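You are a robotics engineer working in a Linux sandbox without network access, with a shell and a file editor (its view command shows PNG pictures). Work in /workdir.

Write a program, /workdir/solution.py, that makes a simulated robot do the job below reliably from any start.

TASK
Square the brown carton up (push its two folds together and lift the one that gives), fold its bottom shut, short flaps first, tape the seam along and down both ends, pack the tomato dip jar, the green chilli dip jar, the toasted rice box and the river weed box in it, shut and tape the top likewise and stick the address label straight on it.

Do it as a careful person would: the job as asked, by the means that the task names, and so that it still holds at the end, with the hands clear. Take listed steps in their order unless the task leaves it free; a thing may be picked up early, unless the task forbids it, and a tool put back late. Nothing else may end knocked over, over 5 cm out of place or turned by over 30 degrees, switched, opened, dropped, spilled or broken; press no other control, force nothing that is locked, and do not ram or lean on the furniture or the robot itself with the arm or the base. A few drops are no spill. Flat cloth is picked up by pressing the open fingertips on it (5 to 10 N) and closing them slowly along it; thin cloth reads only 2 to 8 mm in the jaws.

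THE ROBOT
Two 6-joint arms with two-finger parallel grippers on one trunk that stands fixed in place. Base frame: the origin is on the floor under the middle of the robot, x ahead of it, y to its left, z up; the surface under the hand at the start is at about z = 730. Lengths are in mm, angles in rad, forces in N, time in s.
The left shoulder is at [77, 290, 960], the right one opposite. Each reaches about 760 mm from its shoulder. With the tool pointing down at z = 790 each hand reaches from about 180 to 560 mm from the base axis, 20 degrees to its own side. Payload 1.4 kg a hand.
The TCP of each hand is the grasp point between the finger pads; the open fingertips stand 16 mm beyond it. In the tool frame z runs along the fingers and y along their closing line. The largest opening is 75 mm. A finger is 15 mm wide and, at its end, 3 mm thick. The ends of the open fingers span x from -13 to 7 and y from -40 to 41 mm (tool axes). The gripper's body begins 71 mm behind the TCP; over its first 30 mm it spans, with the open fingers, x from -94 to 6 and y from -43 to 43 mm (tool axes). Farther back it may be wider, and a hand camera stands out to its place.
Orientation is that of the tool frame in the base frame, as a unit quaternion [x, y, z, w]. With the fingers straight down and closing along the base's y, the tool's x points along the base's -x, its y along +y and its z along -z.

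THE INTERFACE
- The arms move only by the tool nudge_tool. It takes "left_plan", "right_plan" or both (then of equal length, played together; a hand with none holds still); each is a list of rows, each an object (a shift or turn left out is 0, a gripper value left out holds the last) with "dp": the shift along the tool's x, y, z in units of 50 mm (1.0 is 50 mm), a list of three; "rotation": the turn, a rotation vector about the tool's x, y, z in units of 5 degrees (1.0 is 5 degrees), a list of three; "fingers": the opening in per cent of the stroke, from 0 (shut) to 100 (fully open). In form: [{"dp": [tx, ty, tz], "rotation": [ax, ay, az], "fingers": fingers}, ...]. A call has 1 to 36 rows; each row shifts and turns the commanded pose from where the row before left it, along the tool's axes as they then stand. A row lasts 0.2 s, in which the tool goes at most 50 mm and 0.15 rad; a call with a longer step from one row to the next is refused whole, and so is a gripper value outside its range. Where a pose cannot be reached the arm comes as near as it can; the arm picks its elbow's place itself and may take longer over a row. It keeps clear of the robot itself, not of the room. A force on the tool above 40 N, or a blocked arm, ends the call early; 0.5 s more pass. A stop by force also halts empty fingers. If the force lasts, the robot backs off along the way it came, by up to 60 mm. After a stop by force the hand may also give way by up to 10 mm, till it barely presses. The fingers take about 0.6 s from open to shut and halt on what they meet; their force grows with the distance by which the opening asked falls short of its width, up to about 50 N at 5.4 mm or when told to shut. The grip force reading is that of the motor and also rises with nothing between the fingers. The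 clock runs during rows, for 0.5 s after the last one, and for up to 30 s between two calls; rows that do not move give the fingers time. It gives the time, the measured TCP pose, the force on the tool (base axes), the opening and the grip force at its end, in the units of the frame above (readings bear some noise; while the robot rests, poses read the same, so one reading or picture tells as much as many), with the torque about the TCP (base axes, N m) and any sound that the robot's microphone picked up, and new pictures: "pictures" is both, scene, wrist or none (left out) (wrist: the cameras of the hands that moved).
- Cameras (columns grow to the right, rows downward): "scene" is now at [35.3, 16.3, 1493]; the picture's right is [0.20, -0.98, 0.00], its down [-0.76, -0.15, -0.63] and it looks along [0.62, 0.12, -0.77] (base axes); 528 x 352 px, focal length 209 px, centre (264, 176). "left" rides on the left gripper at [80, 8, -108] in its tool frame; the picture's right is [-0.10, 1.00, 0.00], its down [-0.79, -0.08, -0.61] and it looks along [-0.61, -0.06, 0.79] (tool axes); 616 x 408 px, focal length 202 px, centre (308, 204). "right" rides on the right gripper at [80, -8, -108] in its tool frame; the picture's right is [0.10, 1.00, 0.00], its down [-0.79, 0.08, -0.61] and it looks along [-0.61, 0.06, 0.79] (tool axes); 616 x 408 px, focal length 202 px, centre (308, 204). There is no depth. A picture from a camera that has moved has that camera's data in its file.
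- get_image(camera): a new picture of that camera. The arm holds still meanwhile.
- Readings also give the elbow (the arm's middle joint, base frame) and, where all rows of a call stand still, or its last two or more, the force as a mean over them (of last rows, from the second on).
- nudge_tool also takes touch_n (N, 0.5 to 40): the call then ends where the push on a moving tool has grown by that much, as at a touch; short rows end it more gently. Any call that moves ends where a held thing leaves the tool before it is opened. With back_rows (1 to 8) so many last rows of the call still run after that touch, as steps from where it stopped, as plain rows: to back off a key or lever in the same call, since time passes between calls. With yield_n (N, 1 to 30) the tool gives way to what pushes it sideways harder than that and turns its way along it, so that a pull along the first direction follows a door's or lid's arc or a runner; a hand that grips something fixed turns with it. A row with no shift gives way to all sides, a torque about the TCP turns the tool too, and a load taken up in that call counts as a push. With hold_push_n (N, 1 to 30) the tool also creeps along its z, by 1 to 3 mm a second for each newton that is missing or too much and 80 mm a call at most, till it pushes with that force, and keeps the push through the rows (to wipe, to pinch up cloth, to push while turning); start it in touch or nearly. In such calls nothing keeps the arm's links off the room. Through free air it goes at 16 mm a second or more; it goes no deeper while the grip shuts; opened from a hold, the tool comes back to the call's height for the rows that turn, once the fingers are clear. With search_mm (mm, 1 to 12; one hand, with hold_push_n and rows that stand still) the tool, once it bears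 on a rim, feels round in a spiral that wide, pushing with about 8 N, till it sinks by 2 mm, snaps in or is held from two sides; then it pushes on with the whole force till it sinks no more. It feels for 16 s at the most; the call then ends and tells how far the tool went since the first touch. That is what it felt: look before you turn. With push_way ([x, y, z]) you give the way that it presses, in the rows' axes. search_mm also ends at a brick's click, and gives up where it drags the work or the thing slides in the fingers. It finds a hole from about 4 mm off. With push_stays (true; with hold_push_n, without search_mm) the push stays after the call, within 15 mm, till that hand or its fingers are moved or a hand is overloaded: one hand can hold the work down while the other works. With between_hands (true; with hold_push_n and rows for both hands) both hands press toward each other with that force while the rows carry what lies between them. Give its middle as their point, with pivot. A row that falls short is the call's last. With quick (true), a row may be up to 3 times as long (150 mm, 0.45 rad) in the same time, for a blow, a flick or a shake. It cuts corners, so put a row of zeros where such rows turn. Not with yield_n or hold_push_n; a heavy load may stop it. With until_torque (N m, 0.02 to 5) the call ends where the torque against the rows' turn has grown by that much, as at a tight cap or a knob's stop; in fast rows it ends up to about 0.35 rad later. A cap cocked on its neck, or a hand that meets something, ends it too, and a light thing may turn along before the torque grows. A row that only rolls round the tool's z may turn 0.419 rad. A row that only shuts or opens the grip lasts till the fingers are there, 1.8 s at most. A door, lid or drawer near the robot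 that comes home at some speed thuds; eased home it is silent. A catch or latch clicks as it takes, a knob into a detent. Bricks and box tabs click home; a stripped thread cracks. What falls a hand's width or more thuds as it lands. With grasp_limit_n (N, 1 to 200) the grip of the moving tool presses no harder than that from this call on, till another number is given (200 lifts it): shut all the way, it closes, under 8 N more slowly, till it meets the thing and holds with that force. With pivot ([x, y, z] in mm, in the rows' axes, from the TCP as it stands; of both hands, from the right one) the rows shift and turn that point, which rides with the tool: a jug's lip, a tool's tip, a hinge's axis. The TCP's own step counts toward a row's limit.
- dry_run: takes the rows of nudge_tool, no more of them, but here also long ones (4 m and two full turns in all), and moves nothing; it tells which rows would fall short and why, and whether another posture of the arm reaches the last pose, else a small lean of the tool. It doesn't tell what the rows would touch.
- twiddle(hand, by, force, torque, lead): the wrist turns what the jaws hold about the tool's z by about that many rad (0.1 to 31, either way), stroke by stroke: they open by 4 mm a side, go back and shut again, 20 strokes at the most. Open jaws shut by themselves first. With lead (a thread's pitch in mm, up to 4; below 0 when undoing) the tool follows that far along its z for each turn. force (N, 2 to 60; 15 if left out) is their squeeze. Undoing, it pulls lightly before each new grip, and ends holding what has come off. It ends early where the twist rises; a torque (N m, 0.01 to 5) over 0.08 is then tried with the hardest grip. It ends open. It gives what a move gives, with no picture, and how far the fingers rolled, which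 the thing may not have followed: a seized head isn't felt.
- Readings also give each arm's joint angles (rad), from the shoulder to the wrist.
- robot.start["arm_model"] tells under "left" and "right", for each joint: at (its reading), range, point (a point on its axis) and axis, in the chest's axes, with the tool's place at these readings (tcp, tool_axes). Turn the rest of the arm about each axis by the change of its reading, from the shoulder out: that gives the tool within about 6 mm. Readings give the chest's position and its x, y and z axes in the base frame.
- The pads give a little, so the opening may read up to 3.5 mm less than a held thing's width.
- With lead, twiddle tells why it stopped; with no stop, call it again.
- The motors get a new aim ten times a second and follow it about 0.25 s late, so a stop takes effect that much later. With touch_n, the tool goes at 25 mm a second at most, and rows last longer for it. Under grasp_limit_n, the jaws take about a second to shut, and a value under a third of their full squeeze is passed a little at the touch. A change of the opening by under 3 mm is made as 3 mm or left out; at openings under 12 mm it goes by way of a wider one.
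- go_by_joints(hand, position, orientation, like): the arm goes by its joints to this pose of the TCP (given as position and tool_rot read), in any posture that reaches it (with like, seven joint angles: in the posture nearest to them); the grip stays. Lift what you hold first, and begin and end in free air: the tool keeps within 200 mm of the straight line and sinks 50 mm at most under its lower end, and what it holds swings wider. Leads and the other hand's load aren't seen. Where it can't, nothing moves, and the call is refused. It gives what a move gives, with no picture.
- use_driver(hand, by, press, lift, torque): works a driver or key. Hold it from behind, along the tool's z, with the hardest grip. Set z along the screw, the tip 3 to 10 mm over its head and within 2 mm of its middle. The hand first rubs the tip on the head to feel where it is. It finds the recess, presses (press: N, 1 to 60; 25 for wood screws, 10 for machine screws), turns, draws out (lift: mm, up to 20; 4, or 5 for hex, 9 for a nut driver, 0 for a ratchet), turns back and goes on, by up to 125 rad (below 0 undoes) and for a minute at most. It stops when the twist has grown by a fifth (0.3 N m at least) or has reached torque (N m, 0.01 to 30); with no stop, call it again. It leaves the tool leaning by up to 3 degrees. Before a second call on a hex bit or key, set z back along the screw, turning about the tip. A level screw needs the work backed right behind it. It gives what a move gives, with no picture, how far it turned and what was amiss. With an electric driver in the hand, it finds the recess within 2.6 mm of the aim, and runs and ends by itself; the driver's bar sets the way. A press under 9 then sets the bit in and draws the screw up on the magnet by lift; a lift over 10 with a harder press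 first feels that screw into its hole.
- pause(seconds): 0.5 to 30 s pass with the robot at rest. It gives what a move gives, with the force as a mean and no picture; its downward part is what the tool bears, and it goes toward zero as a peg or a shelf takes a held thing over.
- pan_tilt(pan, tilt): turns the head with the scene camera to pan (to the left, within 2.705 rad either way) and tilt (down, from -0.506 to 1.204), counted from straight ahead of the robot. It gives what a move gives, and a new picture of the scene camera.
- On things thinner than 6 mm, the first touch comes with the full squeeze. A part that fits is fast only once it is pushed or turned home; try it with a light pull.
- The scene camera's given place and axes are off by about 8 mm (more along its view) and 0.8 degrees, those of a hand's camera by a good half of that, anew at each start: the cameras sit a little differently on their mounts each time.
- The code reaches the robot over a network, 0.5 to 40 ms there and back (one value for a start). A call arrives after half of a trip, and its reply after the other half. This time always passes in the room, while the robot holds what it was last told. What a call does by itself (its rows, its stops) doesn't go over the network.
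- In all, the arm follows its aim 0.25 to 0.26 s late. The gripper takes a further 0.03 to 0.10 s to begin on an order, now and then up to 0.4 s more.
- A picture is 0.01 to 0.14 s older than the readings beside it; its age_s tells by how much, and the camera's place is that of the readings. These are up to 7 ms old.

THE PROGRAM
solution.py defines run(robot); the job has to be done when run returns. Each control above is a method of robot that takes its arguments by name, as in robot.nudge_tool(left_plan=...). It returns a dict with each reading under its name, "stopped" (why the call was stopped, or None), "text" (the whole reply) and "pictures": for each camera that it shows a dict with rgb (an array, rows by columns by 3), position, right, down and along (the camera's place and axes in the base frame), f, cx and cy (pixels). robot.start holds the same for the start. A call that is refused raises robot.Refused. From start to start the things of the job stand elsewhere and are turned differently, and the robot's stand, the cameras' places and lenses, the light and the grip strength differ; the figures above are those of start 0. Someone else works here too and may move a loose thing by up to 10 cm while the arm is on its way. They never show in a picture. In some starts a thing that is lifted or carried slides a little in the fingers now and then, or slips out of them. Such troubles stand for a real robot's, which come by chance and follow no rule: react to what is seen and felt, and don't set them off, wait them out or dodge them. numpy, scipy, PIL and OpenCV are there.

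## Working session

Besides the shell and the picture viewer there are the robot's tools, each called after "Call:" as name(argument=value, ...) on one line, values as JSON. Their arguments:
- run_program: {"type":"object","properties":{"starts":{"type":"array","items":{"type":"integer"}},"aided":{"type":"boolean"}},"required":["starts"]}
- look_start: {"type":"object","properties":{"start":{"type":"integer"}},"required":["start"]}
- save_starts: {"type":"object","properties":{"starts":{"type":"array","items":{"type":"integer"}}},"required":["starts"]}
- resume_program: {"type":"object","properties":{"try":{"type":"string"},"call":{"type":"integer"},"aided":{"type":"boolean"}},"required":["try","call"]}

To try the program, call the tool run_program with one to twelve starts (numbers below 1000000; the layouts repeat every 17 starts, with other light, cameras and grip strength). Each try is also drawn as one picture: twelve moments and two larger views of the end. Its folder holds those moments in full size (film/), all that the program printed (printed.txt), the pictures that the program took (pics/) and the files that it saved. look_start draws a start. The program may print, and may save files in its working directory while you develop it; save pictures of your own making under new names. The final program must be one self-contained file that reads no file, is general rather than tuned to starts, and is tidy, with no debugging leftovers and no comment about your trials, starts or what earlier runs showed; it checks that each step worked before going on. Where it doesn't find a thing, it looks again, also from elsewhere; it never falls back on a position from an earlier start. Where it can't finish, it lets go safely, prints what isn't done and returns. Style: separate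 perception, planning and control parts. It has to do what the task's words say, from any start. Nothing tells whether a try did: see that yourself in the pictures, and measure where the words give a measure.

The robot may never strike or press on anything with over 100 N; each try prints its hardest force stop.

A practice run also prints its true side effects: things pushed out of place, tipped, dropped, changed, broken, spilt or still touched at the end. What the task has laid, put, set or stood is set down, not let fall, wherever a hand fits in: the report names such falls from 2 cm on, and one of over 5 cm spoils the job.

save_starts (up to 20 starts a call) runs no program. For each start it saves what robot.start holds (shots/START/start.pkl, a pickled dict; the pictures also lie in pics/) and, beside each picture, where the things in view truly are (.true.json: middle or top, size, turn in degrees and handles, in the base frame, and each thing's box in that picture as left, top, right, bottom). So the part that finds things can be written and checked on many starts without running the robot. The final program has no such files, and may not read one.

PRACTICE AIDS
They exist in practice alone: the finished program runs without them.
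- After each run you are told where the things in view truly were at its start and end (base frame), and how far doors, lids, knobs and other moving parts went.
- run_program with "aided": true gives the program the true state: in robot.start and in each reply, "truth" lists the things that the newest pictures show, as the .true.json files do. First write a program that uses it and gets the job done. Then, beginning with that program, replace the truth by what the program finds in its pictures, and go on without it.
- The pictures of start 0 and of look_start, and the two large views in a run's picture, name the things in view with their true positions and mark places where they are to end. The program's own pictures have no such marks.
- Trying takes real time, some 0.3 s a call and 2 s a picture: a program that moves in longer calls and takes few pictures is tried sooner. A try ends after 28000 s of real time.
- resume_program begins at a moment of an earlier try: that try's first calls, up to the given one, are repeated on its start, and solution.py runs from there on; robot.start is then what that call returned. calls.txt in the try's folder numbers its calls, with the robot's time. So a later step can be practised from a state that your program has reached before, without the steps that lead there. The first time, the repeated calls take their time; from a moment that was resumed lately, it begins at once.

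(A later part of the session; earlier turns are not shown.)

Call:
run_program(starts=[53,68,69,71,72,73,74,75,76,77,79,80], aided=true)

```text
start 53: the program ran to its end; ended at 1764 s after 1290 calls; force stops 0; side effects: none; picture: runs/125_start53/film.png
truly, at the start (base frame, mm): brown carton middle [405.0, -84.0, 732.0], turned -134.0 degrees; tomato dip jar middle [557.0, 136.0, 763.0], turned 172.0 degrees; brown carton inside top [375.0, -54.0, 808.0], turned -134.0 degrees; green chilli dip jar middle [502.0, 207.0, 763.0], turned -170.0 degrees; toasted rice box middle [480.0, 70.0, 750.0], turned 54.0 degrees; river weed box middle [588.0, 36.0, 747.0], turned -48.0 degrees; address label middle [672.0, -19.0, 805.0], turned -135.0 degrees; brown carton back bottom flap middle [239.0, -130.0, 741.0], turned to 0.0 degrees (shut 90.0, open 0.0); brown carton back wall middle [300.0, -191.0, 741.0], turned to 178.0 degrees (shut 90.0, open 0.0); brown carton front bottom flap middle [344.0, -23.0, 732.0], turned to 0.0 degrees (shut 90.0, open 0.0); brown carton left bottom flap middle [368.0, -4.0, 738.0], turned to 0.0 degrees (shut 90.0, open 0.0); brown carton left wall middle [427.0, -62.0, 738.0], turned to 2.0 degrees (shut 90.0, open 0.0); brown carton back top flap middle [362.0, -251.0, 741.0], turned to 0.0 degrees (shut 90.0, open 0.0); brown carton front top flap middle [467.0, -144.0, 732.0], turned to 0.0 degrees (shut 90.0, open 0.0); brown carton left top flap middle [485.0, -120.0, 738.0], turned to 0.0 degrees (shut 90.0, open 0.0); red tape gun middle [208.0, -338.0, 759.0], turned -38.0 degrees
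truly, at the end (base frame, mm): brown carton middle [543.0, -80.0, 780.0], turned -51.0 degrees; address label middle [503.0, -115.0, 830.0], turned -141.0 degrees; red tape gun middle [276.0, -370.0, 759.0], turned 136.0 degrees; light switch rocker middle [448.0, -660.0, 1193.0], turned to 7.0 degrees (shut -7.0, open 7.0)
truly, parts that move: brown carton back bottom flap turns from 90 (shut) to 0 (open) degrees: 0 at the start, -14.6 to 90.3 on the way, 90 at the end; brown carton back wall turns from 90 (shut) to 0 (open) degrees: 178 at the start, 45 to 178 on the way, 91.5 at the end; brown carton front bottom flap turns from 90 (shut) to 0 (open) degrees: 0 at the start, -2.9 to 90.3 on the way, 90 at the end; brown carton left bottom flap turns from 90 (shut) to 0 (open) degrees: 0 at the start, 0 to 100.2 on the way, 89.7 at the end; brown carton left wall turns from 90 (shut) to 0 (open) degrees: 2 at the start, 2 to 135 on the way, 88.5 at the end; brown carton back top flap turns from 90 (shut) to 0 (open) degrees: 0 at the start, -1.3 to 90.3 on the way, 89.7 at the end; brown carton front top flap turns from 90 (shut) to 0 (open) degrees: 0 at the start, -6.3 to 90.3 on the way, 90.1 at the end; brown carton left top flap turns from 90 (shut) to 0 (open) degrees: 0 at the start, 0 to 102.1 on the way, 89.8 at the end
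Trouble with the step 'tape its bottom': the grip missed the tape gun
[515] AMONG tape g [ 204. -340.  730.] yaw -37 [-0.  0.  1.] [ 0. -0.  1.] TRUE [([208.0, -338.0, 759.0], -38.0, 0)]
[1290] undone []
calls 1290

start 68: the program ran to its end; ended at 1513 s after 1063 calls; force stops 0; side effects: ct gun on the floor; picture: runs/125_start68/film.png
truly, at the start (base frame, mm): tomato dip jar middle [304.0, 63.0, 763.0], turned -94.0 degrees; brown carton inside top [417.0, -109.0, 808.0], turned -115.0 degrees; green chilli dip jar middle [357.0, 173.0, 763.0], turned 62.0 degrees; toasted rice box middle [507.0, 48.0, 750.0], turned -45.0 degrees; river weed box middle [459.0, 160.0, 747.0], turned -69.0 degrees; address label middle [656.0, 137.0, 805.0], turned -94.0 degrees; brown carton front bottom flap middle [377.0, -90.0, 732.0], turned to 0.0 degrees (shut 90.0, open 0.0); brown carton left bottom flap middle [393.0, -64.0, 738.0], turned to 0.0 degrees (shut 90.0, open 0.0); brown carton back bottom flap middle [313.0, -225.0, 741.0], turned to 0.0 degrees (shut 90.0, open 0.0); copper die middle [416.0, 280.0, 742.0], turned -90.0 degrees; brown carton left wall middle [468.0, -99.0, 738.0], turned to 2.0 degrees (shut 90.0, open 0.0); brown carton back wall middle [391.0, -262.0, 741.0], turned to 178.0 degrees (shut 90.0, open 0.0); brass die middle [416.0, 360.0, 742.0], turned -90.0 degrees; hand wheel middle [511.0, 280.0, 737.0], turned -90.0 degrees; brown carton left top flap middle [542.0, -135.0, 738.0], turned to 0.0 degrees (shut 90.0, open 0.0); brown carton front top flap middle [533.0, -164.0, 732.0], turned to 0.0 degrees (shut 90.0, open 0.0)
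truly, at the end (base frame, mm): brown carton middle [551.0, -84.0, 780.0], turned -51.0 degrees; brown carton inside top [492.0, -133.0, 738.0], turned -51.0 degrees; green chilli dip jar middle [422.0, -90.0, 770.0], turned -101.0 degrees; toasted rice box middle [522.0, -108.0, 757.0], turned -141.0 degrees; river weed box middle [480.0, -143.0, 755.0], turned -141.0 degrees; address label middle [656.0, 137.0, 805.0], turned -94.0 degrees; black die middle [416.0, 440.0, 742.0], turned -90.0 degrees; brass die middle [416.0, 360.0, 742.0], turned -90.0 degrees; copper die middle [416.0, 280.0, 742.0], turned -90.0 degrees; wing nut middle [511.0, 440.0, 740.0], turned -90.0 degrees; wing nut middle [511.0, 365.0, 740.0], turned -90.0 degrees; noodle press base middle [468.0, 630.0, 818.0], turned -90.0 degrees; hand wheel middle [511.0, 280.0, 737.0], turned -90.0 degrees
truly, parts that move: brown carton front bottom flap turns from 90 (shut) to 0 (open) degrees: 0 at the start, -2.8 to 90.3 on the way, 90 at the end; brown carton left bottom flap turns from 90 (shut) to 0 (open) degrees: 0 at the start, 0 to 104 on the way, 89.7 at the end; brown carton back bottom flap turns from 90 (shut) to 0 (open) degrees: 0 at the start, -14 to 90.3 on the way, 90 at the end; brown carton left wall turns from 90 (shut) to 0 (open) degrees: 2 at the start, 2 to 135 on the way, 89.2 at the end; brown carton back wall turns from 90 (shut) to 0 (open) degrees: 178 at the start, 45 to 178 on the way, 90.8 at the end; brown carton left top flap turns from 90 (shut) to 0 (open) degrees: 0 at the start, -1.4 to 101.8 on the way, 87.4 at the end; brown carton front top flap turns from 90 (shut) to 0 (open) degrees: 0 at the start, -8.8 to 90.3 on the way, 48.8 at the end; brown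 carton back top flap turns from 90 (shut) to 0 (open) degrees: 0 at the start, -0.5 to 90.3 on the way, 50 at the end
[568] DROP green chilli dip jar [374.  85. 843.] 1.0
Trouble with the step 'pack the green chilli dip jar': dropped on purpose
[586] AMONG green  [365.  79. 730.] yaw -0 [0. 0. 1.] [-0. -0.  1.] TRUE [([371.0, 78.0, 763.0], 71.0, 0)]
[851] DROP tape gun [ 583. -444.  868.] 0.08
Trouble with the step 'tape its top': dropped on purpose
[869] AMONG None None None TRUE []
Trouble in getting clear: the tape gun was not found
Trouble with the step 'tape its top': the tape gun was not found
[922] AMONG None None None TRUE []
Trouble in getting clear: the tape gun was not found
Trouble with the step 'tape its top': the tape gun was not found
[972] AMONG None None None TRUE []
Trouble in getting clear: the tape gun was not found
Trouble with the step 'tape its top': the tape gun was not found
[1025] AMONG None None None TRUE []
Trouble in getting clear: the tape gun was not found
[1063] !! tape2 Trouble('the tape gun was not found') tape:3367 ready_gun:3359 take_gun:3322 approach:2739 locate:2707
calls 1063

start 69: the program ran to its end; ended at 1077 s after 774 calls; force stops 0; side effects: none; picture: runs/125_start69/film.png
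truly, at the start (base frame, mm): brown carton middle [456.0, -158.0, 732.0], turned -71.0 degrees; tomato dip jar middle [393.0, 34.0, 763.0], turned -55.0 degrees; brown carton inside top [416.0, -172.0, 808.0], turned -71.0 degrees; green chilli dip jar middle [379.0, 140.0, 763.0], turned -137.0 degrees; toasted rice box middle [542.0, 31.0, 750.0], turned -97.0 degrees; river weed box middle [504.0, 117.0, 747.0], turned -79.0 degrees; address label middle [646.0, 74.0, 805.0], turned -97.0 degrees; brown carton left bottom flap middle [368.0, -156.0, 738.0], turned to 0.0 degrees (shut 90.0, open 0.0); brown carton front bottom flap middle [375.0, -186.0, 732.0], turned to 0.0 degrees (shut 90.0, open 0.0); brown carton left wall middle [446.0, -129.0, 738.0], turned to 2.0 degrees (shut 90.0, open 0.0); brown carton back bottom flap middle [424.0, -328.0, 741.0], turned to 0.0 degrees (shut 90.0, open 0.0); brown carton back wall middle [505.0, -299.0, 741.0], turned to 178.0 degrees (shut 90.0, open 0.0); black die middle [466.0, 390.0, 742.0], turned -90.0 degrees; brown carton left top flap middle [524.0, -102.0, 738.0], turned to 0.0 degrees (shut 90.0, open 0.0); brown carton front top flap middle [538.0, -129.0, 732.0], turned to 0.0 degrees (shut 90.0, open 0.0); brass die middle [466.0, 310.0, 742.0], turned -90.0 degrees
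truly, at the end (base frame, mm): brown carton middle [546.0, -80.0, 780.0], turned -48.0 degrees; green chilli dip jar middle [467.0, 39.0, 756.0], turned -103.0 degrees; toasted rice box middle [333.0, -22.0, 752.0], turned -4.0 degrees; river weed box middle [393.0, -251.0, 747.0], turned -139.0 degrees; address label middle [646.0, 74.0, 805.0], turned -97.0 degrees; brown carton left top flap middle [417.0, -51.0, 862.0], turned to -1.4 degrees (shut 90.0, open 0.0); brown carton left wall middle [417.0, -52.0, 780.0], turned to 89.7 degrees (shut 90.0, open 0.0); brown carton left bottom flap middle [443.0, -80.0, 735.0], turned to 89.8 degrees (shut 90.0, open 0.0); brown carton back top flap middle [432.0, -183.0, 866.0], turned to 0.4 degrees (shut 90.0, open 0.0); brown carton back wall middle [432.0, -183.0, 780.0], turned to 90.3 degrees (shut 90.0, open 0.0); brown carton front top flap middle [546.0, -79.0, 866.0], turned to -1.5 degrees (shut 90.0, open 0.0); brown carton right top flap middle [560.0, -211.0, 862.0], turned to 0.0 degrees (shut 90.0, open 0.0); brown carton right wall middle [560.0, -211.0, 780.0], turned to 89.7 degrees (shut 90.0, open 0.0); copper die middle [466.0, 230.0, 742.0], turned -90.0 degrees; black die middle [466.0, 390.0, 742.0], turned -90.0 degrees; hand wheel middle [561.0, 230.0, 737.0], turned -90.0 degrees
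truly, parts that move: brown carton left bottom flap turns from 90 (shut) to 0 (open) degrees: 0 at the start, 0 to 105.9 on the way, 89.8 at the end; brown carton front bottom flap turns from 90 (shut) to 0 (open) degrees: 0 at the start, -2.1 to 90.3 on the way, 90.1 at the end; brown carton left wall turns from 90 (shut) to 0 (open) degrees: 2 at the start, 2 to 135 on the way, 89.7 at the end; brown carton back bottom flap turns from 90 (shut) to 0 (open) degrees: 0 at the start, -26 to 90.3 on the way, 90 at the end; brown carton back wall turns from 90 (shut) to 0 (open) degrees: 178 at the start, 45 to 178 on the way, 90.3 at the end; brown carton left top flap turns from 90 (shut) to 0 (open) degrees: 0 at the start, -2.4 to 0.1 on the way, -1.4 at the end; brown carton front top flap turns from 90 (shut) to 0 (open) degrees: 0 at the start, -8.9 to 2.1 on the way, -1.5 at the end; brown carton back top flap turns from 90 (shut) to 0 (open) degrees: 0 at the start, -0.7 to 3.5 on the way, 0.4 at the end
[589] DROP green chilli dip jar [403.  76. 847.] 1.0
Trouble with the step 'pack the green chilli dip jar': dropped on purpose
[606] AMONG None None None TRUE [([411.0, 59.0, 803.0], -150.0, 0)]
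Trouble with the step 'pack the green chilli dip jar': something is in the way of the green chilli dip jar
Trouble with the step 'pack the green chilli dip jar': the green chilli dip jar was not found
[714] AMONG green  [448.  63. 757.] yaw 35 [ 0.6 -0.8 -0.1] [ 0.   1.  -0.1] TRUE [([467.0, 39.0, 756.0], -103.0, 97)]
Trouble with the step 'pack the green chilli dip jar': the grip missed the river weed box
[774] !! chilli Trouble('the green chilli dip jar is not in the carton') pack:3463
calls 774

start 71: the program ran to its end; ended at 1219 s after 851 calls; force stops 0; side effects: none; picture: runs/125_start71/film.png
truly, at the start (base frame, mm): brown carton middle [523.0, -137.0, 732.0], turned -83.0 degrees; tomato dip jar middle [425.0, 74.0, 763.0], turned -155.0 degrees; brown carton inside top [481.0, -142.0, 808.0], turned -83.0 degrees; green chilli dip jar middle [373.0, 153.0, 763.0], turned 174.0 degrees; toasted rice box middle [674.0, -26.0, 750.0], turned 97.0 degrees; river weed box middle [474.0, 148.0, 747.0], turned -88.0 degrees; address label middle [617.0, 96.0, 805.0], turned -82.0 degrees; brown carton left bottom flap middle [438.0, -117.0, 738.0], turned to 0.0 degrees (shut 90.0, open 0.0); brown carton front bottom flap middle [437.0, -147.0, 732.0], turned to 0.0 degrees (shut 90.0, open 0.0); black die middle [466.0, 440.0, 742.0], turned -90.0 degrees; brass die middle [466.0, 360.0, 742.0], turned -90.0 degrees; brown carton back bottom flap middle [455.0, -296.0, 741.0], turned to 0.0 degrees (shut 90.0, open 0.0); brown carton left wall middle [520.0, -107.0, 738.0], turned to 2.0 degrees (shut 90.0, open 0.0); copper die middle [466.0, 280.0, 742.0], turned -90.0 degrees; brown carton back wall middle [541.0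, -286.0, 741.0], turned to 178.0 degrees (shut 90.0, open 0.0); wing nut middle [561.0, 440.0, 740.0], turned -90.0 degrees
truly, at the end (base frame, mm): brown carton middle [545.0, -84.0, 780.0], turned -50.0 degrees; brown carton inside top [486.0, -134.0, 738.0], turned -50.0 degrees; green chilli dip jar middle [326.0, -70.0, 756.0], turned 155.0 degrees; toasted rice box middle [348.0, 128.0, 750.0], turned -127.0 degrees; river weed box middle [474.0, 148.0, 747.0], turned -88.0 degrees; address label middle [617.0, 96.0, 805.0], turned -82.0 degrees; black die middle [466.0, 440.0, 742.0], turned -90.0 degrees; brass die middle [466.0, 360.0, 742.0], turned -90.0 degrees; copper die middle [466.0, 280.0, 742.0], turned -90.0 degrees; wing nut middle [561.0, 440.0, 740.0], turned -90.0 degrees; wing nut middle [561.0, 365.0, 740.0], turned -90.0 degrees; noodle press base middle [518.0, 630.0, 818.0], turned -90.0 degrees; hand wheel middle [561.0, 280.0, 737.0], turned -90.0 degrees
truly, parts that move: brown carton left bottom flap turns from 90 (shut) to 0 (open) degrees: 0 at the start, 0 to 101 on the way, 89.8 at the end; brown carton front bottom flap turns from 90 (shut) to 0 (open) degrees: 0 at the start, -1.9 to 90.3 on the way, 90.1 at the end; brown carton back bottom flap turns from 90 (shut) to 0 (open) degrees: 0 at the start, -28.2 to 90.3 on the way, 90.1 at the end; brown carton left wall turns from 90 (shut) to 0 (open) degrees: 2 at the start, 2 to 135 on the way, 89.9 at the end; brown carton back wall turns from 90 (shut) to 0 (open) degrees: 178 at the start, 45 to 178 on the way, 90.1 at the end; brown carton left top flap turns from 90 (shut) to 0 (open) degrees: 0 at the start, -0.1 to 0.1 on the way, -0.1 at the end; brown carton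 back top flap turns from 90 (shut) to 0 (open) degrees: 0 at the start, -1 to 2.9 on the way, -1 at the end; brown carton front top flap turns from 90 (shut) to 0 (open) degrees: 0 at the start, -16.5 to 2.3 on the way, -1.3 at the end
Trouble with the step 'pack the green chilli dip jar': the grip missed the green chilli dip jar
[670] AMONG green  [383. 167. 730.] yaw -15 [-0.  0.  1.] [ 0. -0.  1.] TRUE [([386.0, 168.0, 763.0], -160.0, 0)]
[698] DROP green chilli dip jar [363.   3. 851.] 1.0
Trouble with the step 'pack the green chilli dip jar': dropped on purpose
[715] AMONG None None None TRUE [([326.0, -70.0, 756.0], 155.0, 90)]
Trouble in getting clear: the green chilli dip jar was not found
Trouble with the step 'pack the green chilli dip jar': the green chilli dip jar was not found
[766] AMONG None None None TRUE [([326.0, -70.0, 756.0], 155.0, 90)]
Trouble in getting clear: the green chilli dip jar was not found
Trouble with the step 'pack the green chilli dip jar': the green chilli dip jar was not found
[815] AMONG None None None TRUE [([326.0, -70.0, 756.0], 155.0, 90)]
Trouble in getting clear: the green chilli dip jar was not found
[851] !! chilli Trouble('the green chilli dip jar was not found') pack:3458 fetch:2934 approach:2739 locate:2707
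calls 851

start 72: the program ran to its end; ended at 1175 s after 852 calls; force stops 0; side effects: none; picture: runs/125_start72/film.png
truly, at the start (base frame, mm): tomato dip jar middle [374.0, 17.0, 763.0], turned -14.0 degrees; brown carton inside top [462.0, -131.0, 808.0], turned -82.0 degrees; green chilli dip jar middle [457.0, 36.0, 763.0], turned -118.0 degrees; toasted rice box middle [697.0, -185.0, 750.0], turned 14.0 degrees; river weed box middle [583.0, 68.0, 747.0], turned -80.0 degrees; address label middle [690.0, 48.0, 805.0], turned -82.0 degrees; brown carton back bottom flap middle [440.0, -286.0, 741.0], turned to 0.0 degrees (shut 90.0, open 0.0); brown carton front bottom flap middle [418.0, -138.0, 732.0], turned to 0.0 degrees (shut 90.0, open 0.0); brown carton left bottom flap middle [418.0, -107.0, 738.0], turned to 0.0 degrees (shut 90.0, open 0.0); brown carton back wall middle [525.0, -273.0, 741.0], turned to 178.0 degrees (shut 90.0, open 0.0); brown carton left wall middle [499.0, -95.0, 738.0], turned to 2.0 degrees (shut 90.0, open 0.0); black die middle [516.0, 390.0, 742.0], turned -90.0 degrees; brown carton back top flap middle [611.0, -261.0, 741.0], turned to 0.0 degrees (shut 90.0, open 0.0); brown carton left top flap middle [581.0, -83.0, 738.0], turned to 0.0 degrees (shut 90.0, open 0.0); brass die middle [516.0, 310.0, 742.0], turned -90.0 degrees; brown carton front top flap middle [589.0, -113.0, 732.0], turned to 0.0 degrees (shut 90.0, open 0.0)
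truly, at the end (base frame, mm): brown carton middle [555.0, -79.0, 780.0], turned -50.0 degrees; brown carton inside top [496.0, -129.0, 738.0], turned -50.0 degrees; green chilli dip jar middle [472.0, 27.0, 756.0], turned -81.0 degrees; toasted rice box middle [444.0, -332.0, 750.0], turned -35.0 degrees; river weed box middle [415.0, -437.0, 747.0], turned -50.0 degrees; address label middle [690.0, 48.0, 805.0], turned -82.0 degrees; black die middle [516.0, 390.0, 742.0], turned -90.0 degrees; brass die middle [516.0, 310.0, 742.0], turned -90.0 degrees; copper die middle [516.0, 230.0, 742.0], turned -90.0 degrees; noodle press base middle [568.0, 580.0, 818.0], turned -90.0 degrees
truly, parts that move: brown carton back bottom flap turns from 90 (shut) to 0 (open) degrees: 0 at the start, -24.4 to 90.3 on the way, 90.1 at the end; brown carton front bottom flap turns from 90 (shut) to 0 (open) degrees: 0 at the start, -2.7 to 90.3 on the way, 90.1 at the end; brown carton left bottom flap turns from 90 (shut) to 0 (open) degrees: 0 at the start, 0 to 102.9 on the way, 89.8 at the end; brown carton back wall turns from 90 (shut) to 0 (open) degrees: 178 at the start, 45 to 178 on the way, 90.1 at the end; brown carton left wall turns from 90 (shut) to 0 (open) degrees: 2 at the start, 2 to 135 on the way, 89.9 at the end; brown carton back top flap turns from 90 (shut) to 0 (open) degrees: 0 at the start, -0.3 to 1.8 on the way, 0.9 at the end; brown carton left top flap turns from 90 (shut) to 0 (open) degrees: 0 at the start, -0.1 to 0 on the way, -0.1 at the end; brown carton front top flap turns from 90 (shut) to 0 (open) degrees: 0 at the start, -8.3 to 1.6 on the way, 0.7 at the end
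Trouble with the step 'square the carton up': a move ended early: stopped in row 9 (right hand): the held thing left the tool; the commanded pose is now the measured one
[164] AMONG toaste [ 667. -143.  730.] yaw 8 [0. 0. 1.] [-0. -0.  1.] TRUE [([671.0, -140.0, 750.0], 9.0, 0)]
Trouble with the step 'square the carton up': the grip missed the toasted rice box
Trouble with the step 'square the carton up': a move ended early: stopped in row 2 (right hand): the held thing left the tool; the commanded pose is now the measured one
[213] AMONG toaste [ 679. -140.  730.] yaw 9 [ 0. -0.  1.] [-0.  0.  1.] TRUE [([684.0, -138.0, 750.0], 10.0, 0)]
[750] DROP green chilli dip jar [394.  55. 843.] 1.0
Trouble with the step 'pack the green chilli dip jar': dropped on purpose
[767] AMONG green  [417.  34. 757.] yaw 110 [ 0.9  0.3 -0.1] [-0.   1.  -0.1] TRUE [([450.0, 48.0, 756.0], -72.0, 90)]
Trouble with the step 'pack the green chilli dip jar': a move ended early: stopped in row 3 (left hand): the held thing left the tool; the commanded pose is now the measured one
[837] AMONG green  [437.  12. 757.] yaw 110 [ 0.9  0.3 -0.1] [-0.   1.  -0.1] TRUE [([472.0, 27.0, 756.0], -81.0, 97)]
Trouble with the step 'pack the green chilli dip jar': the green chilli dip jar is not in the carton
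Trouble with the step 'pack the green chilli dip jar': the green chilli dip jar is not in the carton
[852] !! chilli Trouble('the green chilli dip jar is not in the carton') pack:3463
calls 852

start 73: the program ran to its end; ended at 1010 s after 742 calls; force stops 0; side effects: ct tomato on the floor; picture: runs/125_start73/film.png
truly, at the start (base frame, mm): brown carton middle [442.0, -131.0, 732.0], turned -83.0 degrees; tomato dip jar middle [474.0, 133.0, 763.0], turned -75.0 degrees; brown carton inside top [400.0, -137.0, 808.0], turned -83.0 degrees; green chilli dip jar middle [381.0, 132.0, 763.0], turned -157.0 degrees; toasted rice box middle [627.0, 25.0, 750.0], turned 73.0 degrees; river weed box middle [582.0, 121.0, 747.0], turned -123.0 degrees; address label middle [736.0, 131.0, 805.0], turned -97.0 degrees; brown carton left bottom flap middle [356.0, -112.0, 738.0], turned to 0.0 degrees (shut 90.0, open 0.0); brown carton front bottom flap middle [356.0, -142.0, 732.0], turned to 0.0 degrees (shut 90.0, open 0.0); brown carton left wall middle [438.0, -101.0, 738.0], turned to 2.0 degrees (shut 90.0, open 0.0); brown carton back bottom flap middle [376.0, -291.0, 741.0], turned to 0.0 degrees (shut 90.0, open 0.0); brown carton back wall middle [461.0, -280.0, 741.0], turned to 178.0 degrees (shut 90.0, open 0.0); brown carton left top flap middle [520.0, -91.0, 738.0], turned to 0.0 degrees (shut 90.0, open 0.0); brown carton front top flap middle [528.0, -120.0, 732.0], turned to 0.0 degrees (shut 90.0, open 0.0); black die middle [516.0, 440.0, 742.0], turned -90.0 degrees; brass die middle [516.0, 360.0, 742.0], turned -90.0 degrees
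truly, at the end (base frame, mm): brown carton middle [599.0, -185.0, 780.0], turned -64.0 degrees; tomato dip jar middle [340.0, 70.0, 26.0], turned 98.0 degrees; brown carton inside top [530.0, -219.0, 738.0], turned -64.0 degrees; green chilli dip jar middle [381.0, 135.0, 763.0], turned -156.0 degrees; toasted rice box middle [658.0, 49.0, 750.0], turned 75.0 degrees; river weed box middle [582.0, 121.0, 747.0], turned -123.0 degrees; address label middle [736.0, 131.0, 805.0], turned -97.0 degrees; black die middle [516.0, 440.0, 742.0], turned -90.0 degrees; brass die middle [516.0, 360.0, 742.0], turned -90.0 degrees; copper die middle [516.0, 280.0, 742.0], turned -90.0 degrees
truly, parts that move: brown carton left bottom flap turns from 90 (shut) to 0 (open) degrees: 0 at the start, 0 to 102.4 on the way, 89.8 at the end; brown carton front bottom flap turns from 90 (shut) to 0 (open) degrees: 0 at the start, -3.4 to 90.3 on the way, 90.1 at the end; brown carton left wall turns from 90 (shut) to 0 (open) degrees: 2 at the start, 2 to 135 on the way, 90 at the end; brown carton back bottom flap turns from 90 (shut) to 0 (open) degrees: 0 at the start, -27.7 to 90.3 on the way, 90.1 at the end; brown carton back wall turns from 90 (shut) to 0 (open) degrees: 178 at the start, 45 to 178 on the way, 90 at the end; brown carton left top flap turns from 90 (shut) to 0 (open) degrees: 0 at the start, -1.3 to 1.3 on the way, 1.3 at the end; brown carton front top flap turns from 90 (shut) to 0 (open) degrees: 0 at the start, -7.9 to 10.7 on the way, 0.6 at the end; brown carton back top flap turns from 90 (shut) to 0 (open) degrees: 0 at the start, -0.4 to 2.5 on the way, 0.7 at the end
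Trouble with the step 'pack the tomato dip jar': the grip missed the tomato dip jar
[616] AMONG tomato [408.  60. 730.] yaw 23 [-0.  0.  1.] [ 0. -0.  1.] TRUE [([414.0, 63.0, 763.0], -76.0, 0)]
Trouble with the step 'pack the tomato dip jar': a move ended early: stopped in row 8 (right hand): the held thing left the tool; the commanded pose is now the measured one
[645] AMONG tomato [392.  17. 730.] yaw -31 [0. 0. 1.] [-0. -0.  1.] TRUE [([397.0, 19.0, 763.0], -106.0, 0)]
Trouble with the step 'pack the tomato dip jar': the grip missed the tomato dip jar
[671] AMONG None None None TRUE [([340.0, 70.0, 26.0], 98.0, 97)]
Trouble in getting clear: the tomato dip jar was not found
Trouble with the step 'pack the tomato dip jar': the tomato dip jar was not found
[720] AMONG None None None TRUE [([340.0, 70.0, 26.0], 98.0, 97)]
[742] !! tomato Trouble('the tomato dip jar was not found') pack:3453 keep_in_place:3150 bring_to_place:3141 clear_work_place:2902 clear:2895 <genexpr>:2895 carry:2940 fetch:2934 approach:2739 locate:2707
calls 742

start 74: the program ran to its end; ended at 1482 s after 1089 calls; force stops 0; side effects: none; picture: runs/125_start74/film.png
truly, at the start (base frame, mm): brown carton middle [508.0, -166.0, 732.0], turned -94.0 degrees; tomato dip jar middle [419.0, 20.0, 763.0], turned 50.0 degrees; brown carton inside top [466.0, -164.0, 808.0], turned -94.0 degrees; green chilli dip jar middle [428.0, 117.0, 763.0], turned -171.0 degrees; toasted rice box middle [609.0, 23.0, 750.0], turned -126.0 degrees; river weed box middle [553.0, 143.0, 747.0], turned -113.0 degrees; address label middle [710.0, 74.0, 805.0], turned -90.0 degrees; brown carton left bottom flap middle [427.0, -131.0, 738.0], turned to 0.0 degrees (shut 90.0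, open 0.0); brown carton front bottom flap middle [422.0, -161.0, 732.0], turned to 0.0 degrees (shut 90.0, open 0.0); brown carton back bottom flap middle [412.0, -310.0, 741.0], turned to 0.0 degrees (shut 90.0, open 0.0); brown carton left wall middle [510.0, -136.0, 738.0], turned to 2.0 degrees (shut 90.0, open 0.0); black die middle [516.0, 390.0, 742.0], turned -90.0 degrees; brass die middle [516.0, 310.0, 742.0], turned -90.0 degrees; brown carton back wall middle [498.0, -316.0, 741.0], turned to 178.0 degrees (shut 90.0, open 0.0); brown carton left top flap middle [592.0, -142.0, 738.0], turned to 0.0 degrees (shut 90.0, open 0.0); noodle press base middle [568.0, 580.0, 818.0], turned -90.0 degrees
truly, at the end (base frame, mm): brown carton middle [556.0, -92.0, 780.0], turned -51.0 degrees; tomato dip jar middle [484.0, -58.0, 770.0], turned -168.0 degrees; address label middle [520.0, -123.0, 830.0], turned -141.0 degrees; black die middle [516.0, 390.0, 742.0], turned -90.0 degrees; brass die middle [516.0, 310.0, 742.0], turned -90.0 degrees; copper die middle [516.0, 230.0, 742.0], turned -90.0 degrees; noodle press base middle [568.0, 580.0, 818.0], turned -90.0 degrees
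truly, parts that move: brown carton left bottom flap turns from 90 (shut) to 0 (open) degrees: 0 at the start, 0 to 104.4 on the way, 89.7 at the end; brown carton front bottom flap turns from 90 (shut) to 0 (open) degrees: 0 at the start, -1 to 90.3 on the way, 90 at the end; brown carton back bottom flap turns from 90 (shut) to 0 (open) degrees: 0 at the start, -5.9 to 90.3 on the way, 90 at the end; brown carton left wall turns from 90 (shut) to 0 (open) degrees: 2 at the start, 2 to 135 on the way, 88.6 at the end; brown carton back wall turns from 90 (shut) to 0 (open) degrees: 178 at the start, 45 to 178 on the way, 91.4 at the end; brown carton left top flap turns from 90 (shut) to 0 (open) degrees: 0 at the start, 0 to 99.1 on the way, 89.8 at the end; brown carton front top flap turns from 90 (shut) to 0 (open) degrees: 0 at the start, -8 to 90.3 on the way, 90.1 at the end; brown carton back top flap turns from 90 (shut) to 0 (open) degrees: 0 at the start, -1.2 to 90.3 on the way, 89.9 at the end
[536] DROP green chilli dip jar [412.  44. 857.] 0.96
Trouble with the step 'pack the green chilli dip jar': dropped on purpose
[553] AMONG green  [445.  65. 757.] yaw 126 [ 0.8  0.6 -0.1] [-0.   1.  -0.1] TRUE [([470.0, 84.0, 756.0], 126.0, 90)]
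[1089] undone []
calls 1089

start 75: the program ran to its end; ended at 1270 s after 906 calls; force stops 0; side effects: none; picture: runs/125_start75/film.png
truly, at the start (base frame, mm): brown carton middle [448.0, -171.0, 732.0], turned -102.0 degrees; tomato dip jar middle [390.0, 7.0, 763.0], turned -179.0 degrees; brown carton inside top [406.0, -163.0, 808.0], turned -102.0 degrees; green chilli dip jar middle [409.0, 99.0, 763.0], turned 19.0 degrees; toasted rice box middle [584.0, -31.0, 750.0], turned -93.0 degrees; river weed box middle [537.0, 59.0, 747.0], turned 116.0 degrees; address label middle [644.0, 84.0, 805.0], turned -97.0 degrees; brown carton front bottom flap middle [363.0, -154.0, 732.0], turned to 0.0 degrees (shut 90.0, open 0.0); brown carton back bottom flap middle [333.0, -301.0, 741.0], turned to 0.0 degrees (shut 90.0, open 0.0); brown carton left bottom flap middle [373.0, -126.0, 738.0], turned to 0.0 degrees (shut 90.0, open 0.0); brown carton back wall middle [418.0, -318.0, 741.0], turned to 178.0 degrees (shut 90.0, open 0.0); brown carton left wall middle [454.0, -142.0, 738.0], turned to 2.0 degrees (shut 90.0, open 0.0); brown carton front top flap middle [532.0, -189.0, 732.0], turned to 0.0 degrees (shut 90.0, open 0.0); brown carton back top flap middle [502.0, -336.0, 741.0], turned to 0.0 degrees (shut 90.0, open 0.0); brown carton left top flap middle [534.0, -158.0, 738.0], turned to 0.0 degrees (shut 90.0, open 0.0); black die middle [466.0, 390.0, 742.0], turned -90.0 degrees
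truly, at the end (base frame, mm): brown carton middle [549.0, -86.0, 780.0], turned -50.0 degrees; toasted rice box middle [520.0, -108.0, 757.0], turned -139.0 degrees; river weed box middle [476.0, -141.0, 755.0], turned 41.0 degrees; address label middle [644.0, 84.0, 805.0], turned -97.0 degrees; black die middle [466.0, 390.0, 742.0], turned -90.0 degrees; brass die middle [466.0, 310.0, 742.0], turned -90.0 degrees; copper die middle [466.0, 230.0, 742.0], turned -90.0 degrees; noodle press base middle [518.0, 580.0, 818.0], turned -90.0 degrees; wing nut middle [561.0, 390.0, 740.0], turned -90.0 degrees; wing nut middle [561.0, 315.0, 740.0], turned -90.0 degrees
truly, parts that move: brown carton front bottom flap turns from 90 (shut) to 0 (open) degrees: 0 at the start, -2 to 90.3 on the way, 90 at the end; brown carton back bottom flap turns from 90 (shut) to 0 (open) degrees: 0 at the start, -25.9 to 90.3 on the way, 90 at the end; brown carton left bottom flap turns from 90 (shut) to 0 (open) degrees: 0 at the start, 0 to 100.5 on the way, 89.7 at the end; brown carton back wall turns from 90 (shut) to 0 (open) degrees: 178 at the start, 45 to 178 on the way, 90.7 at the end; brown carton left wall turns from 90 (shut) to 0 (open) degrees: 2 at the start, 2 to 135 on the way, 89.3 at the end; brown carton front top flap turns from 90 (shut) to 0 (open) degrees: 0 at the start, -8 to 90.3 on the way, 49.2 at the end; brown carton back top flap turns from 90 (shut) to 0 (open) degrees: 0 at the start, -6.9 to 90.3 on the way, 49.3 at the end; brown carton left top flap turns from 90 (shut) to 0 (open) degrees: 0 at the start, 0 to 104.5 on the way, 87.4 at the end
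[867] DROP tape gun [ 579. -442.  862.] 0.45
Trouble with the step 'tape its top': dropped on purpose
[885] AMONG tape g [ 690. -400.  730.] yaw 124 [-0. -0.  1.] [-0. -0.  1.] TRUE []
Trouble with the step 'tape its top': no way was found to reach the tape gun
Trouble with the step 'tape its top': no way was found to reach the tape gun
Trouble with the step 'tape its top': no way was found to reach the tape gun
[906] !! tape2 Trouble('no way was found to reach the tape gun') tape:3367 ready_gun:3357 wrapped:3771 gun_haul:2072 choose:1384 best_of:1379
calls 906

start 76: the program ran to its end; ended at 1703 s after 1250 calls; force stops 0; side effects: none; picture: runs/125_start76/film.png
truly, at the start (base frame, mm): brown carton middle [546.0, -143.0, 732.0], turned -124.0 degrees; tomato dip jar middle [387.0, 80.0, 763.0], turned -70.0 degrees; brown carton inside top [511.0, -120.0, 808.0], turned -124.0 degrees; green chilli dip jar middle [360.0, -62.0, 763.0], turned 80.0 degrees; toasted rice box middle [393.0, 168.0, 750.0], turned -78.0 degrees; river weed box middle [544.0, 153.0, 747.0], turned -171.0 degrees; address label middle [695.0, 117.0, 805.0], turned -74.0 degrees; brown carton back bottom flap middle [391.0, -220.0, 741.0], turned to 0.0 degrees (shut 90.0, open 0.0); brown carton front bottom flap middle [474.0, -95.0, 732.0], turned to 0.0 degrees (shut 90.0, open 0.0); black die middle [466.0, 440.0, 742.0], turned -90.0 degrees; brown carton left bottom flap middle [494.0, -72.0, 738.0], turned to 0.0 degrees (shut 90.0, open 0.0); brown carton back wall middle [463.0, -268.0, 741.0], turned to 178.0 degrees (shut 90.0, open 0.0); brass die middle [466.0, 360.0, 742.0], turned -90.0 degrees; copper die middle [466.0, 280.0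, 742.0], turned -90.0 degrees; brown carton left wall middle [563.0, -118.0, 738.0], turned to 2.0 degrees (shut 90.0, open 0.0); wing nut middle [561.0, 440.0, 740.0], turned -90.0 degrees
truly, at the end (base frame, mm): brown carton middle [540.0, -95.0, 780.0], turned -50.0 degrees; address label middle [503.0, -127.0, 830.0], turned -141.0 degrees; black die middle [466.0, 440.0, 742.0], turned -90.0 degrees; brass die middle [466.0, 360.0, 742.0], turned -90.0 degrees; copper die middle [466.0, 280.0, 742.0], turned -90.0 degrees; wing nut middle [561.0, 440.0, 740.0], turned -90.0 degrees; wing nut middle [561.0, 365.0, 740.0], turned -90.0 degrees; noodle press base middle [518.0, 630.0, 818.0], turned -90.0 degrees; hand wheel middle [561.0, 280.0, 737.0], turned -90.0 degrees
truly, parts that move: brown carton back bottom flap turns from 90 (shut) to 0 (open) degrees: 0 at the start, -25.9 to 90.3 on the way, 90 at the end; brown carton front bottom flap turns from 90 (shut) to 0 (open) degrees: 0 at the start, -2 to 90.3 on the way, 90 at the end; brown carton left bottom flap turns from 90 (shut) to 0 (open) degrees: 0 at the start, 0 to 107.4 on the way, 89.7 at the end; brown carton back wall turns from 90 (shut) to 0 (open) degrees: 178 at the start, 45 to 178 on the way, 91.2 at the end; brown carton left wall turns from 90 (shut) to 0 (open) degrees: 2 at the start, 2 to 135 on the way, 88.8 at the end; brown carton back top flap turns from 90 (shut) to 0 (open) degrees: 0 at the start, -1.5 to 90.3 on the way, 89.9 at the end; brown carton front top flap turns from 90 (shut) to 0 (open) degrees: 0 at the start, -10 to 90.3 on the way, 90.2 at the end; brown carton right wall turns from 90 (shut) to 0 (open) degrees: 2 at the start, 2 to 135 on the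 way, 88.8 at the end
Trouble with the step 'square the carton up': a move ended early: stopped in row 6 (left hand): the held thing left the tool; the commanded pose is now the measured one
[87] AMONG tomato [444.  90. 730.] yaw 5 [ 0. -0.  1.] [-0.  0.  1.] TRUE [([443.0, 91.0, 763.0], -77.0, 0)]
Trouble with the step 'square the carton up': the grip missed the tomato dip jar
[113] AMONG tomato [358.  65. 730.] yaw 5 [0. 0. 1.] [-0. -0.  1.] TRUE [([357.0, 65.0, 763.0], -78.0, 0)]
Trouble with the step 'stand it bottom up': the grip missed the flap
Trouble with the step 'pack the green chilli dip jar': a move ended early: stopped in row 15 (left hand): the held thing left the tool; the commanded pose is now the measured one
[650] AMONG green  [413.  97. 730.] yaw -0 [-0.  0.  1.] [ 0. -0.  1.] TRUE [([414.0, 98.0, 763.0], 80.0, 0)]
[663] DROP green chilli dip jar [360.  70. 835.] 1.0
Trouble with the step 'pack the green chilli dip jar': dropped on purpose
[680] AMONG green  [393.  87. 757.] yaw 128 [ 0.8  0.6 -0.1] [ 0.   1.  -0.1] TRUE [([417.0, 107.0, 756.0], 126.0, 90)]
[1250] undone []
calls 1250

start 77: the program ran to its end; ended at 785 s after 577 calls; force stops 0; side effects: none; picture: runs/125_start77/film.png
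truly, at the start (base frame, mm): brown carton middle [495.0, -106.0, 732.0], turned -90.0 degrees; tomato dip jar middle [373.0, 111.0, 763.0], turned -58.0 degrees; brown carton inside top [453.0, -106.0, 808.0], turned -90.0 degrees; green chilli dip jar middle [665.0, 9.0, 763.0], turned 110.0 degrees; toasted rice box middle [557.0, 68.0, 750.0], turned 4.0 degrees; river weed box middle [488.0, 149.0, 747.0], turned -91.0 degrees; address label middle [660.0, 124.0, 805.0], turned -90.0 degrees; brown carton left bottom flap middle [413.0, -76.0, 738.0], turned to 0.0 degrees (shut 90.0, open 0.0); brown carton front bottom flap middle [409.0, -106.0, 732.0], turned to 0.0 degrees (shut 90.0, open 0.0); black die middle [466.0, 440.0, 742.0], turned -90.0 degrees; brown carton back bottom flap middle [409.0, -256.0, 741.0], turned to 0.0 degrees (shut 90.0, open 0.0); brass die middle [466.0, 360.0, 742.0], turned -90.0 degrees; brown carton left wall middle [495.0, -76.0, 738.0], turned to 2.0 degrees (shut 90.0, open 0.0); copper die middle [466.0, 280.0, 742.0], turned -90.0 degrees; brown carton back wall middle [495.0, -256.0, 741.0], turned to 178.0 degrees (shut 90.0, open 0.0); wing nut middle [561.0, 440.0, 740.0], turned -90.0 degrees
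truly, at the end (base frame, mm): brown carton middle [430.0, -173.0, 854.0], turned -52.0 degrees; tomato dip jar middle [373.0, 112.0, 763.0], turned -58.0 degrees; brown carton inside top [490.0, -125.0, 896.0], turned -52.0 degrees; green chilli dip jar middle [336.0, 187.0, 763.0], turned 141.0 degrees; toasted rice box middle [350.0, 61.0, 750.0], turned 95.0 degrees; river weed box middle [488.0, 149.0, 747.0], turned -91.0 degrees; address label middle [660.0, 124.0, 805.0], turned -90.0 degrees; black die middle [466.0, 440.0, 742.0], turned -90.0 degrees; brass die middle [466.0, 360.0, 742.0], turned -90.0 degrees; copper die middle [466.0, 280.0, 742.0], turned -90.0 degrees; wing nut middle [561.0, 440.0, 740.0], turned -90.0 degrees; wing nut middle [561.0, 365.0, 740.0], turned -90.0 degrees; noodle press base middle [518.0, 630.0, 818.0], turned -90.0 degrees; hand wheel middle [561.0, 280.0, 737.0], turned -90.0 degrees
truly, parts that move: brown carton left bottom flap turns from 90 (shut) to 0 (open) degrees: 0 at the start, 0 to 104 on the way, 86.7 at the end; brown carton front bottom flap turns from 90 (shut) to 0 (open) degrees: 0 at the start, -1.9 to 90.3 on the way, 48.2 at the end; brown carton back bottom flap turns from 90 (shut) to 0 (open) degrees: 0 at the start, -27.9 to 90.3 on the way, 45.6 at the end; brown carton left wall turns from 90 (shut) to 0 (open) degrees: 2 at the start, 2 to 135 on the way, 90 at the end; brown carton back wall turns from 90 (shut) to 0 (open) degrees: 178 at the start, 45 to 178 on the way, 90 at the end; brown carton back top flap turns from 90 (shut) to 0 (open) degrees: 0 at the start, -0.2 to 2.6 on the way, 1 at the end; brown carton front top flap turns from 90 (shut) to 0 (open) degrees: 0 at the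 start, -1.9 to 2.5 on the way, 0.2 at the end; brown carton left top flap turns from 90 (shut) to 0 (open) degrees: 0 at the start, 0 to 0 on the way, 0 at the end
Trouble with the step 'tape its bottom': a move ended early: stopped in row 29 (right hand): the held thing left the tool; the commanded pose is now the measured one
[426] AMONG None None None TRUE []
Trouble in getting clear: the tape gun was not found
Trouble with the step 'tape its bottom': the tape gun was not found
[484] AMONG None None None TRUE []
Trouble in getting clear: the tape gun was not found
Trouble with the step 'tape its bottom': the tape gun was not found
[521] AMONG None None None TRUE []
Trouble in getting clear: the tape gun was not found
Trouble with the step 'tape its bottom': the tape gun was not found
[555] AMONG None None None TRUE []
Trouble in getting clear: the tape gun was not found
[577] !! tape1 Trouble('the tape gun was not found') tape:3367 ready_gun:3357 haul_gun:3335 approach:2739 locate:2707
calls 577

start 79: the program ran to its end; ended at 1704 s after 1191 calls; force stops 0; side effects: ct gun on the floor; picture: runs/125_start79/film.png
truly, at the start (base frame, mm): brown carton middle [400.0, -66.0, 732.0], turned -88.0 degrees; tomato dip jar middle [496.0, 73.0, 763.0], turned 179.0 degrees; brown carton inside top [358.0, -68.0, 808.0], turned -88.0 degrees; green chilli dip jar middle [398.0, 101.0, 763.0], turned 28.0 degrees; toasted rice box middle [643.0, -155.0, 750.0], turned -161.0 degrees; river weed box middle [568.0, 162.0, 747.0], turned 66.0 degrees; address label middle [669.0, 131.0, 805.0], turned -85.0 degrees; brown carton left bottom flap middle [316.0, -39.0, 738.0], turned to 0.0 degrees (shut 90.0, open 0.0); brown carton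 front bottom flap middle [314.0, -69.0, 732.0], turned to 0.0 degrees (shut 90.0, open 0.0); brown carton left wall middle [399.0, -36.0, 738.0], turned to 2.0 degrees (shut 90.0, open 0.0); brown carton back bottom flap middle [319.0, -219.0, 741.0], turned to 0.0 degrees (shut 90.0, open 0.0); brown carton back wall middle [405.0, -216.0, 741.0], turned to 178.0 degrees (shut 90.0, open 0.0); brown carton left top flap middle [481.0, -33.0, 738.0], turned to 0.0 degrees (shut 90.0, open 0.0); brown carton front top flap middle [486.0, -63.0, 732.0], turned to 0.0 degrees (shut 90.0, open 0.0); brown carton back top flap middle [492.0, -213.0, 741.0], turned to 0.0 degrees (shut 90.0, open 0.0); copper die middle [466.0, 280.0, 742.0], turned -90.0 degrees
truly, at the end (base frame, mm): brown carton middle [552.0, -94.0, 780.0], turned -51.0 degrees; toasted rice box middle [523.0, -113.0, 757.0], turned 41.0 degrees; address label middle [669.0, 131.0, 805.0], turned -85.0 degrees; black die middle [466.0, 440.0, 742.0], turned -90.0 degrees; brass die middle [466.0, 360.0, 742.0], turned -90.0 degrees; copper die middle [466.0, 280.0, 742.0], turned -90.0 degrees; wing nut middle [561.0, 440.0, 740.0], turned -90.0 degrees; wing nut middle [561.0, 365.0, 740.0], turned -90.0 degrees; noodle press base middle [518.0, 630.0, 818.0], turned -90.0 degrees; hand wheel middle [561.0, 280.0, 737.0], turned -90.0 degrees
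truly, parts that move: brown carton left bottom flap turns from 90 (shut) to 0 (open) degrees: 0 at the start, 0 to 105.8 on the way, 89.7 at the end; brown carton front bottom flap turns from 90 (shut) to 0 (open) degrees: 0 at the start, -3.5 to 90.3 on the way, 90 at the end; brown carton left wall turns from 90 (shut) to 0 (open) degrees: 2 at the start, 2 to 135 on the way, 89.2 at the end; brown carton back bottom flap turns from 90 (shut) to 0 (open) degrees: 0 at the start, -25.1 to 90.3 on the way, 90 at the end; brown carton back wall turns from 90 (shut) to 0 (open) degrees: 178 at the start, 45 to 178 on the way, 90.8 at the end; brown carton left top flap turns from 90 (shut) to 0 (open) degrees: 0 at the start, -1.1 to 103.5 on the way, 87.4 at the end; brown carton front top flap turns from 90 (shut) to 0 (open) degrees: 0 at the start, -9.3 to 90.3 on the way, 48.4 at the end; brown carton back top flap turns from 90 (shut) to 0 (open) degrees: 0 at the start, -0.4 to 90.3 on the way, 50.1 at the end
Trouble with the step 'square the carton up': a move ended early: stopped in row 2 (right hand): the held thing left the tool; the commanded pose is now the measured one
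[173] AMONG toaste [ 649. -151.  730.] yaw 19 [ 0. -0.  1.] [-0.  0.  1.] TRUE [([654.0, -150.0, 750.0], -162.0, 0)]
Trouble with the step 'square the carton up': the grip missed the toasted rice box
[985] DROP tape gun [ 530. -460.  839.] 0.39
Trouble with the step 'tape its top': dropped on purpose
[1002] AMONG None None None TRUE []
Trouble in getting clear: the tape gun was not found
Trouble with the step 'tape its top': the tape gun was not found
[1052] AMONG None None None TRUE []
Trouble in getting clear: the tape gun was not found
Trouble with the step 'tape its top': the tape gun was not found
[1103] AMONG None None None TRUE []
Trouble in getting clear: the tape gun was not found
Trouble with the step 'tape its top': the tape gun was not found
[1154] AMONG None None None TRUE []
Trouble in getting clear: the tape gun was not found
[1191] !! tape2 Trouble('the tape gun was not found') tape:3367 ready_gun:3359 take_gun:3322 approach:2739 locate:2707
calls 1191

start 80: the program ran to its end; ended at 1078 s after 811 calls; force stops 0; side effects: none; picture: runs/125_start80/film.png
truly, at the start (base frame, mm): brown carton middle [420.0, -143.0, 732.0], turned -69.0 degrees; tomato dip jar middle [396.0, 89.0, 763.0], turned 56.0 degrees; brown carton inside top [381.0, -158.0, 808.0], turned -69.0 degrees; green chilli dip jar middle [366.0, 186.0, 763.0], turned -10.0 degrees; toasted rice box middle [593.0, 24.0, 750.0], turned 136.0 degrees; river weed box middle [609.0, 167.0, 747.0], turned -173.0 degrees; address label middle [687.0, 130.0, 805.0], turned -91.0 degrees; brown carton left bottom flap middle [332.0, -144.0, 738.0], turned to 0.0 degrees (shut 90.0, open 0.0); brown carton front bottom flap middle [339.0, -174.0, 732.0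], turned to 0.0 degrees (shut 90.0, open 0.0); brown carton left wall middle [410.0, -115.0, 738.0], turned to 2.0 degrees (shut 90.0, open 0.0); brown carton back bottom flap middle [392.0, -314.0, 741.0], turned to 0.0 degrees (shut 90.0, open 0.0); brown carton back wall middle [473.0, -284.0, 741.0], turned to 178.0 degrees (shut 90.0, open 0.0); brown carton left top flap middle [487.0, -86.0, 738.0], turned to 0.0 degrees (shut 90.0, open 0.0); brown carton front top flap middle [501.0, -113.0, 732.0], turned to 0.0 degrees (shut 90.0, open 0.0); brown carton back top flap middle [554.0, -253.0, 741.0], turned to 0.0 degrees (shut 90.0, open 0.0); black die middle [466.0, 440.0, 742.0], turned -90.0 degrees
truly, at the end (base frame, mm): brown carton middle [553.0, -81.0, 780.0], turned -51.0 degrees; brown carton inside top [493.0, -130.0, 738.0], turned -51.0 degrees; green chilli dip jar middle [425.0, 27.0, 756.0], turned 53.0 degrees; toasted rice box middle [350.0, -280.0, 750.0], turned -152.0 degrees; river weed box middle [609.0, 167.0, 747.0], turned -173.0 degrees; address label middle [687.0, 130.0, 805.0], turned -91.0 degrees; black die middle [466.0, 440.0, 742.0], turned -90.0 degrees; brass die middle [466.0, 360.0, 742.0], turned -90.0 degrees; copper die middle [466.0, 280.0, 742.0], turned -90.0 degrees; wing nut middle [561.0, 440.0, 740.0], turned -90.0 degrees; wing nut middle [561.0, 365.0, 740.0], turned -90.0 degrees; noodle press base middle [518.0, 630.0, 818.0], turned -90.0 degrees; hand wheel middle [561.0, 280.0, 737.0], turned -90.0 degrees
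truly, parts that move: brown carton left bottom flap turns from 90 (shut) to 0 (open) degrees: 0 at the start, 0 to 103.4 on the way, 89.8 at the end; brown carton front bottom flap turns from 90 (shut) to 0 (open) degrees: 0 at the start, -3.6 to 90.3 on the way, 90.1 at the end; brown carton left wall turns from 90 (shut) to 0 (open) degrees: 2 at the start, 2 to 135 on the way, 90 at the end; brown carton back bottom flap turns from 90 (shut) to 0 (open) degrees: 0 at the start, -27.2 to 90.3 on the way, 90 at the end; brown carton back wall turns from 90 (shut) to 0 (open) degrees: 178 at the start, 45 to 178 on the way, 90 at the end; brown carton left top flap turns from 90 (shut) to 0 (open) degrees: 0 at the start, -1.4 to 0 on the way, -1.1 at the end; brown carton front top flap turns from 90 (shut) to 0 (open) degrees: 0 at the start, -9.4 to 2.3 on the way, 0.1 at the end; brown carton back top flap turns from 90 (shut) to 0 (open) degrees: 0 at the start, -0.2 to 2.9 on the way, 0.4 at the end
Trouble with the step 'square the carton up': a move ended early: stopped in row 4 (right hand): the held thing left the tool; the commanded pose is now the measured one
Trouble with the step 'tape its bottom': a move ended early: stopped in row 6 (right hand): the held thing left the tool; the commanded pose is now the measured one
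[487] AMONG tape g [ 546. -483.  730.] yaw 57 [-0.  0.  1.] [-0. -0.  1.] TRUE []
[771] DROP green chilli dip jar [346.  23. 836.] 1.0
Trouble with the step 'pack the green chilli dip jar': dropped on purpose
[788] AMONG green  [394.  45. 757.] yaw 52 [ 0.8 -0.6 -0.1] [ 0.   1.  -0.1] TRUE [([425.0, 27.0, 756.0], 53.0, 90)]
Trouble with the step 'pack the green chilli dip jar': the green chilli dip jar is not in the carton
Trouble with the step 'pack the green chilli dip jar': the green chilli dip jar is not in the carton
Trouble with the step 'pack the green chilli dip jar': the green chilli dip jar is not in the carton
[811] !! chilli Trouble('the green chilli dip jar is not in the carton') pack:3463
calls 811
```

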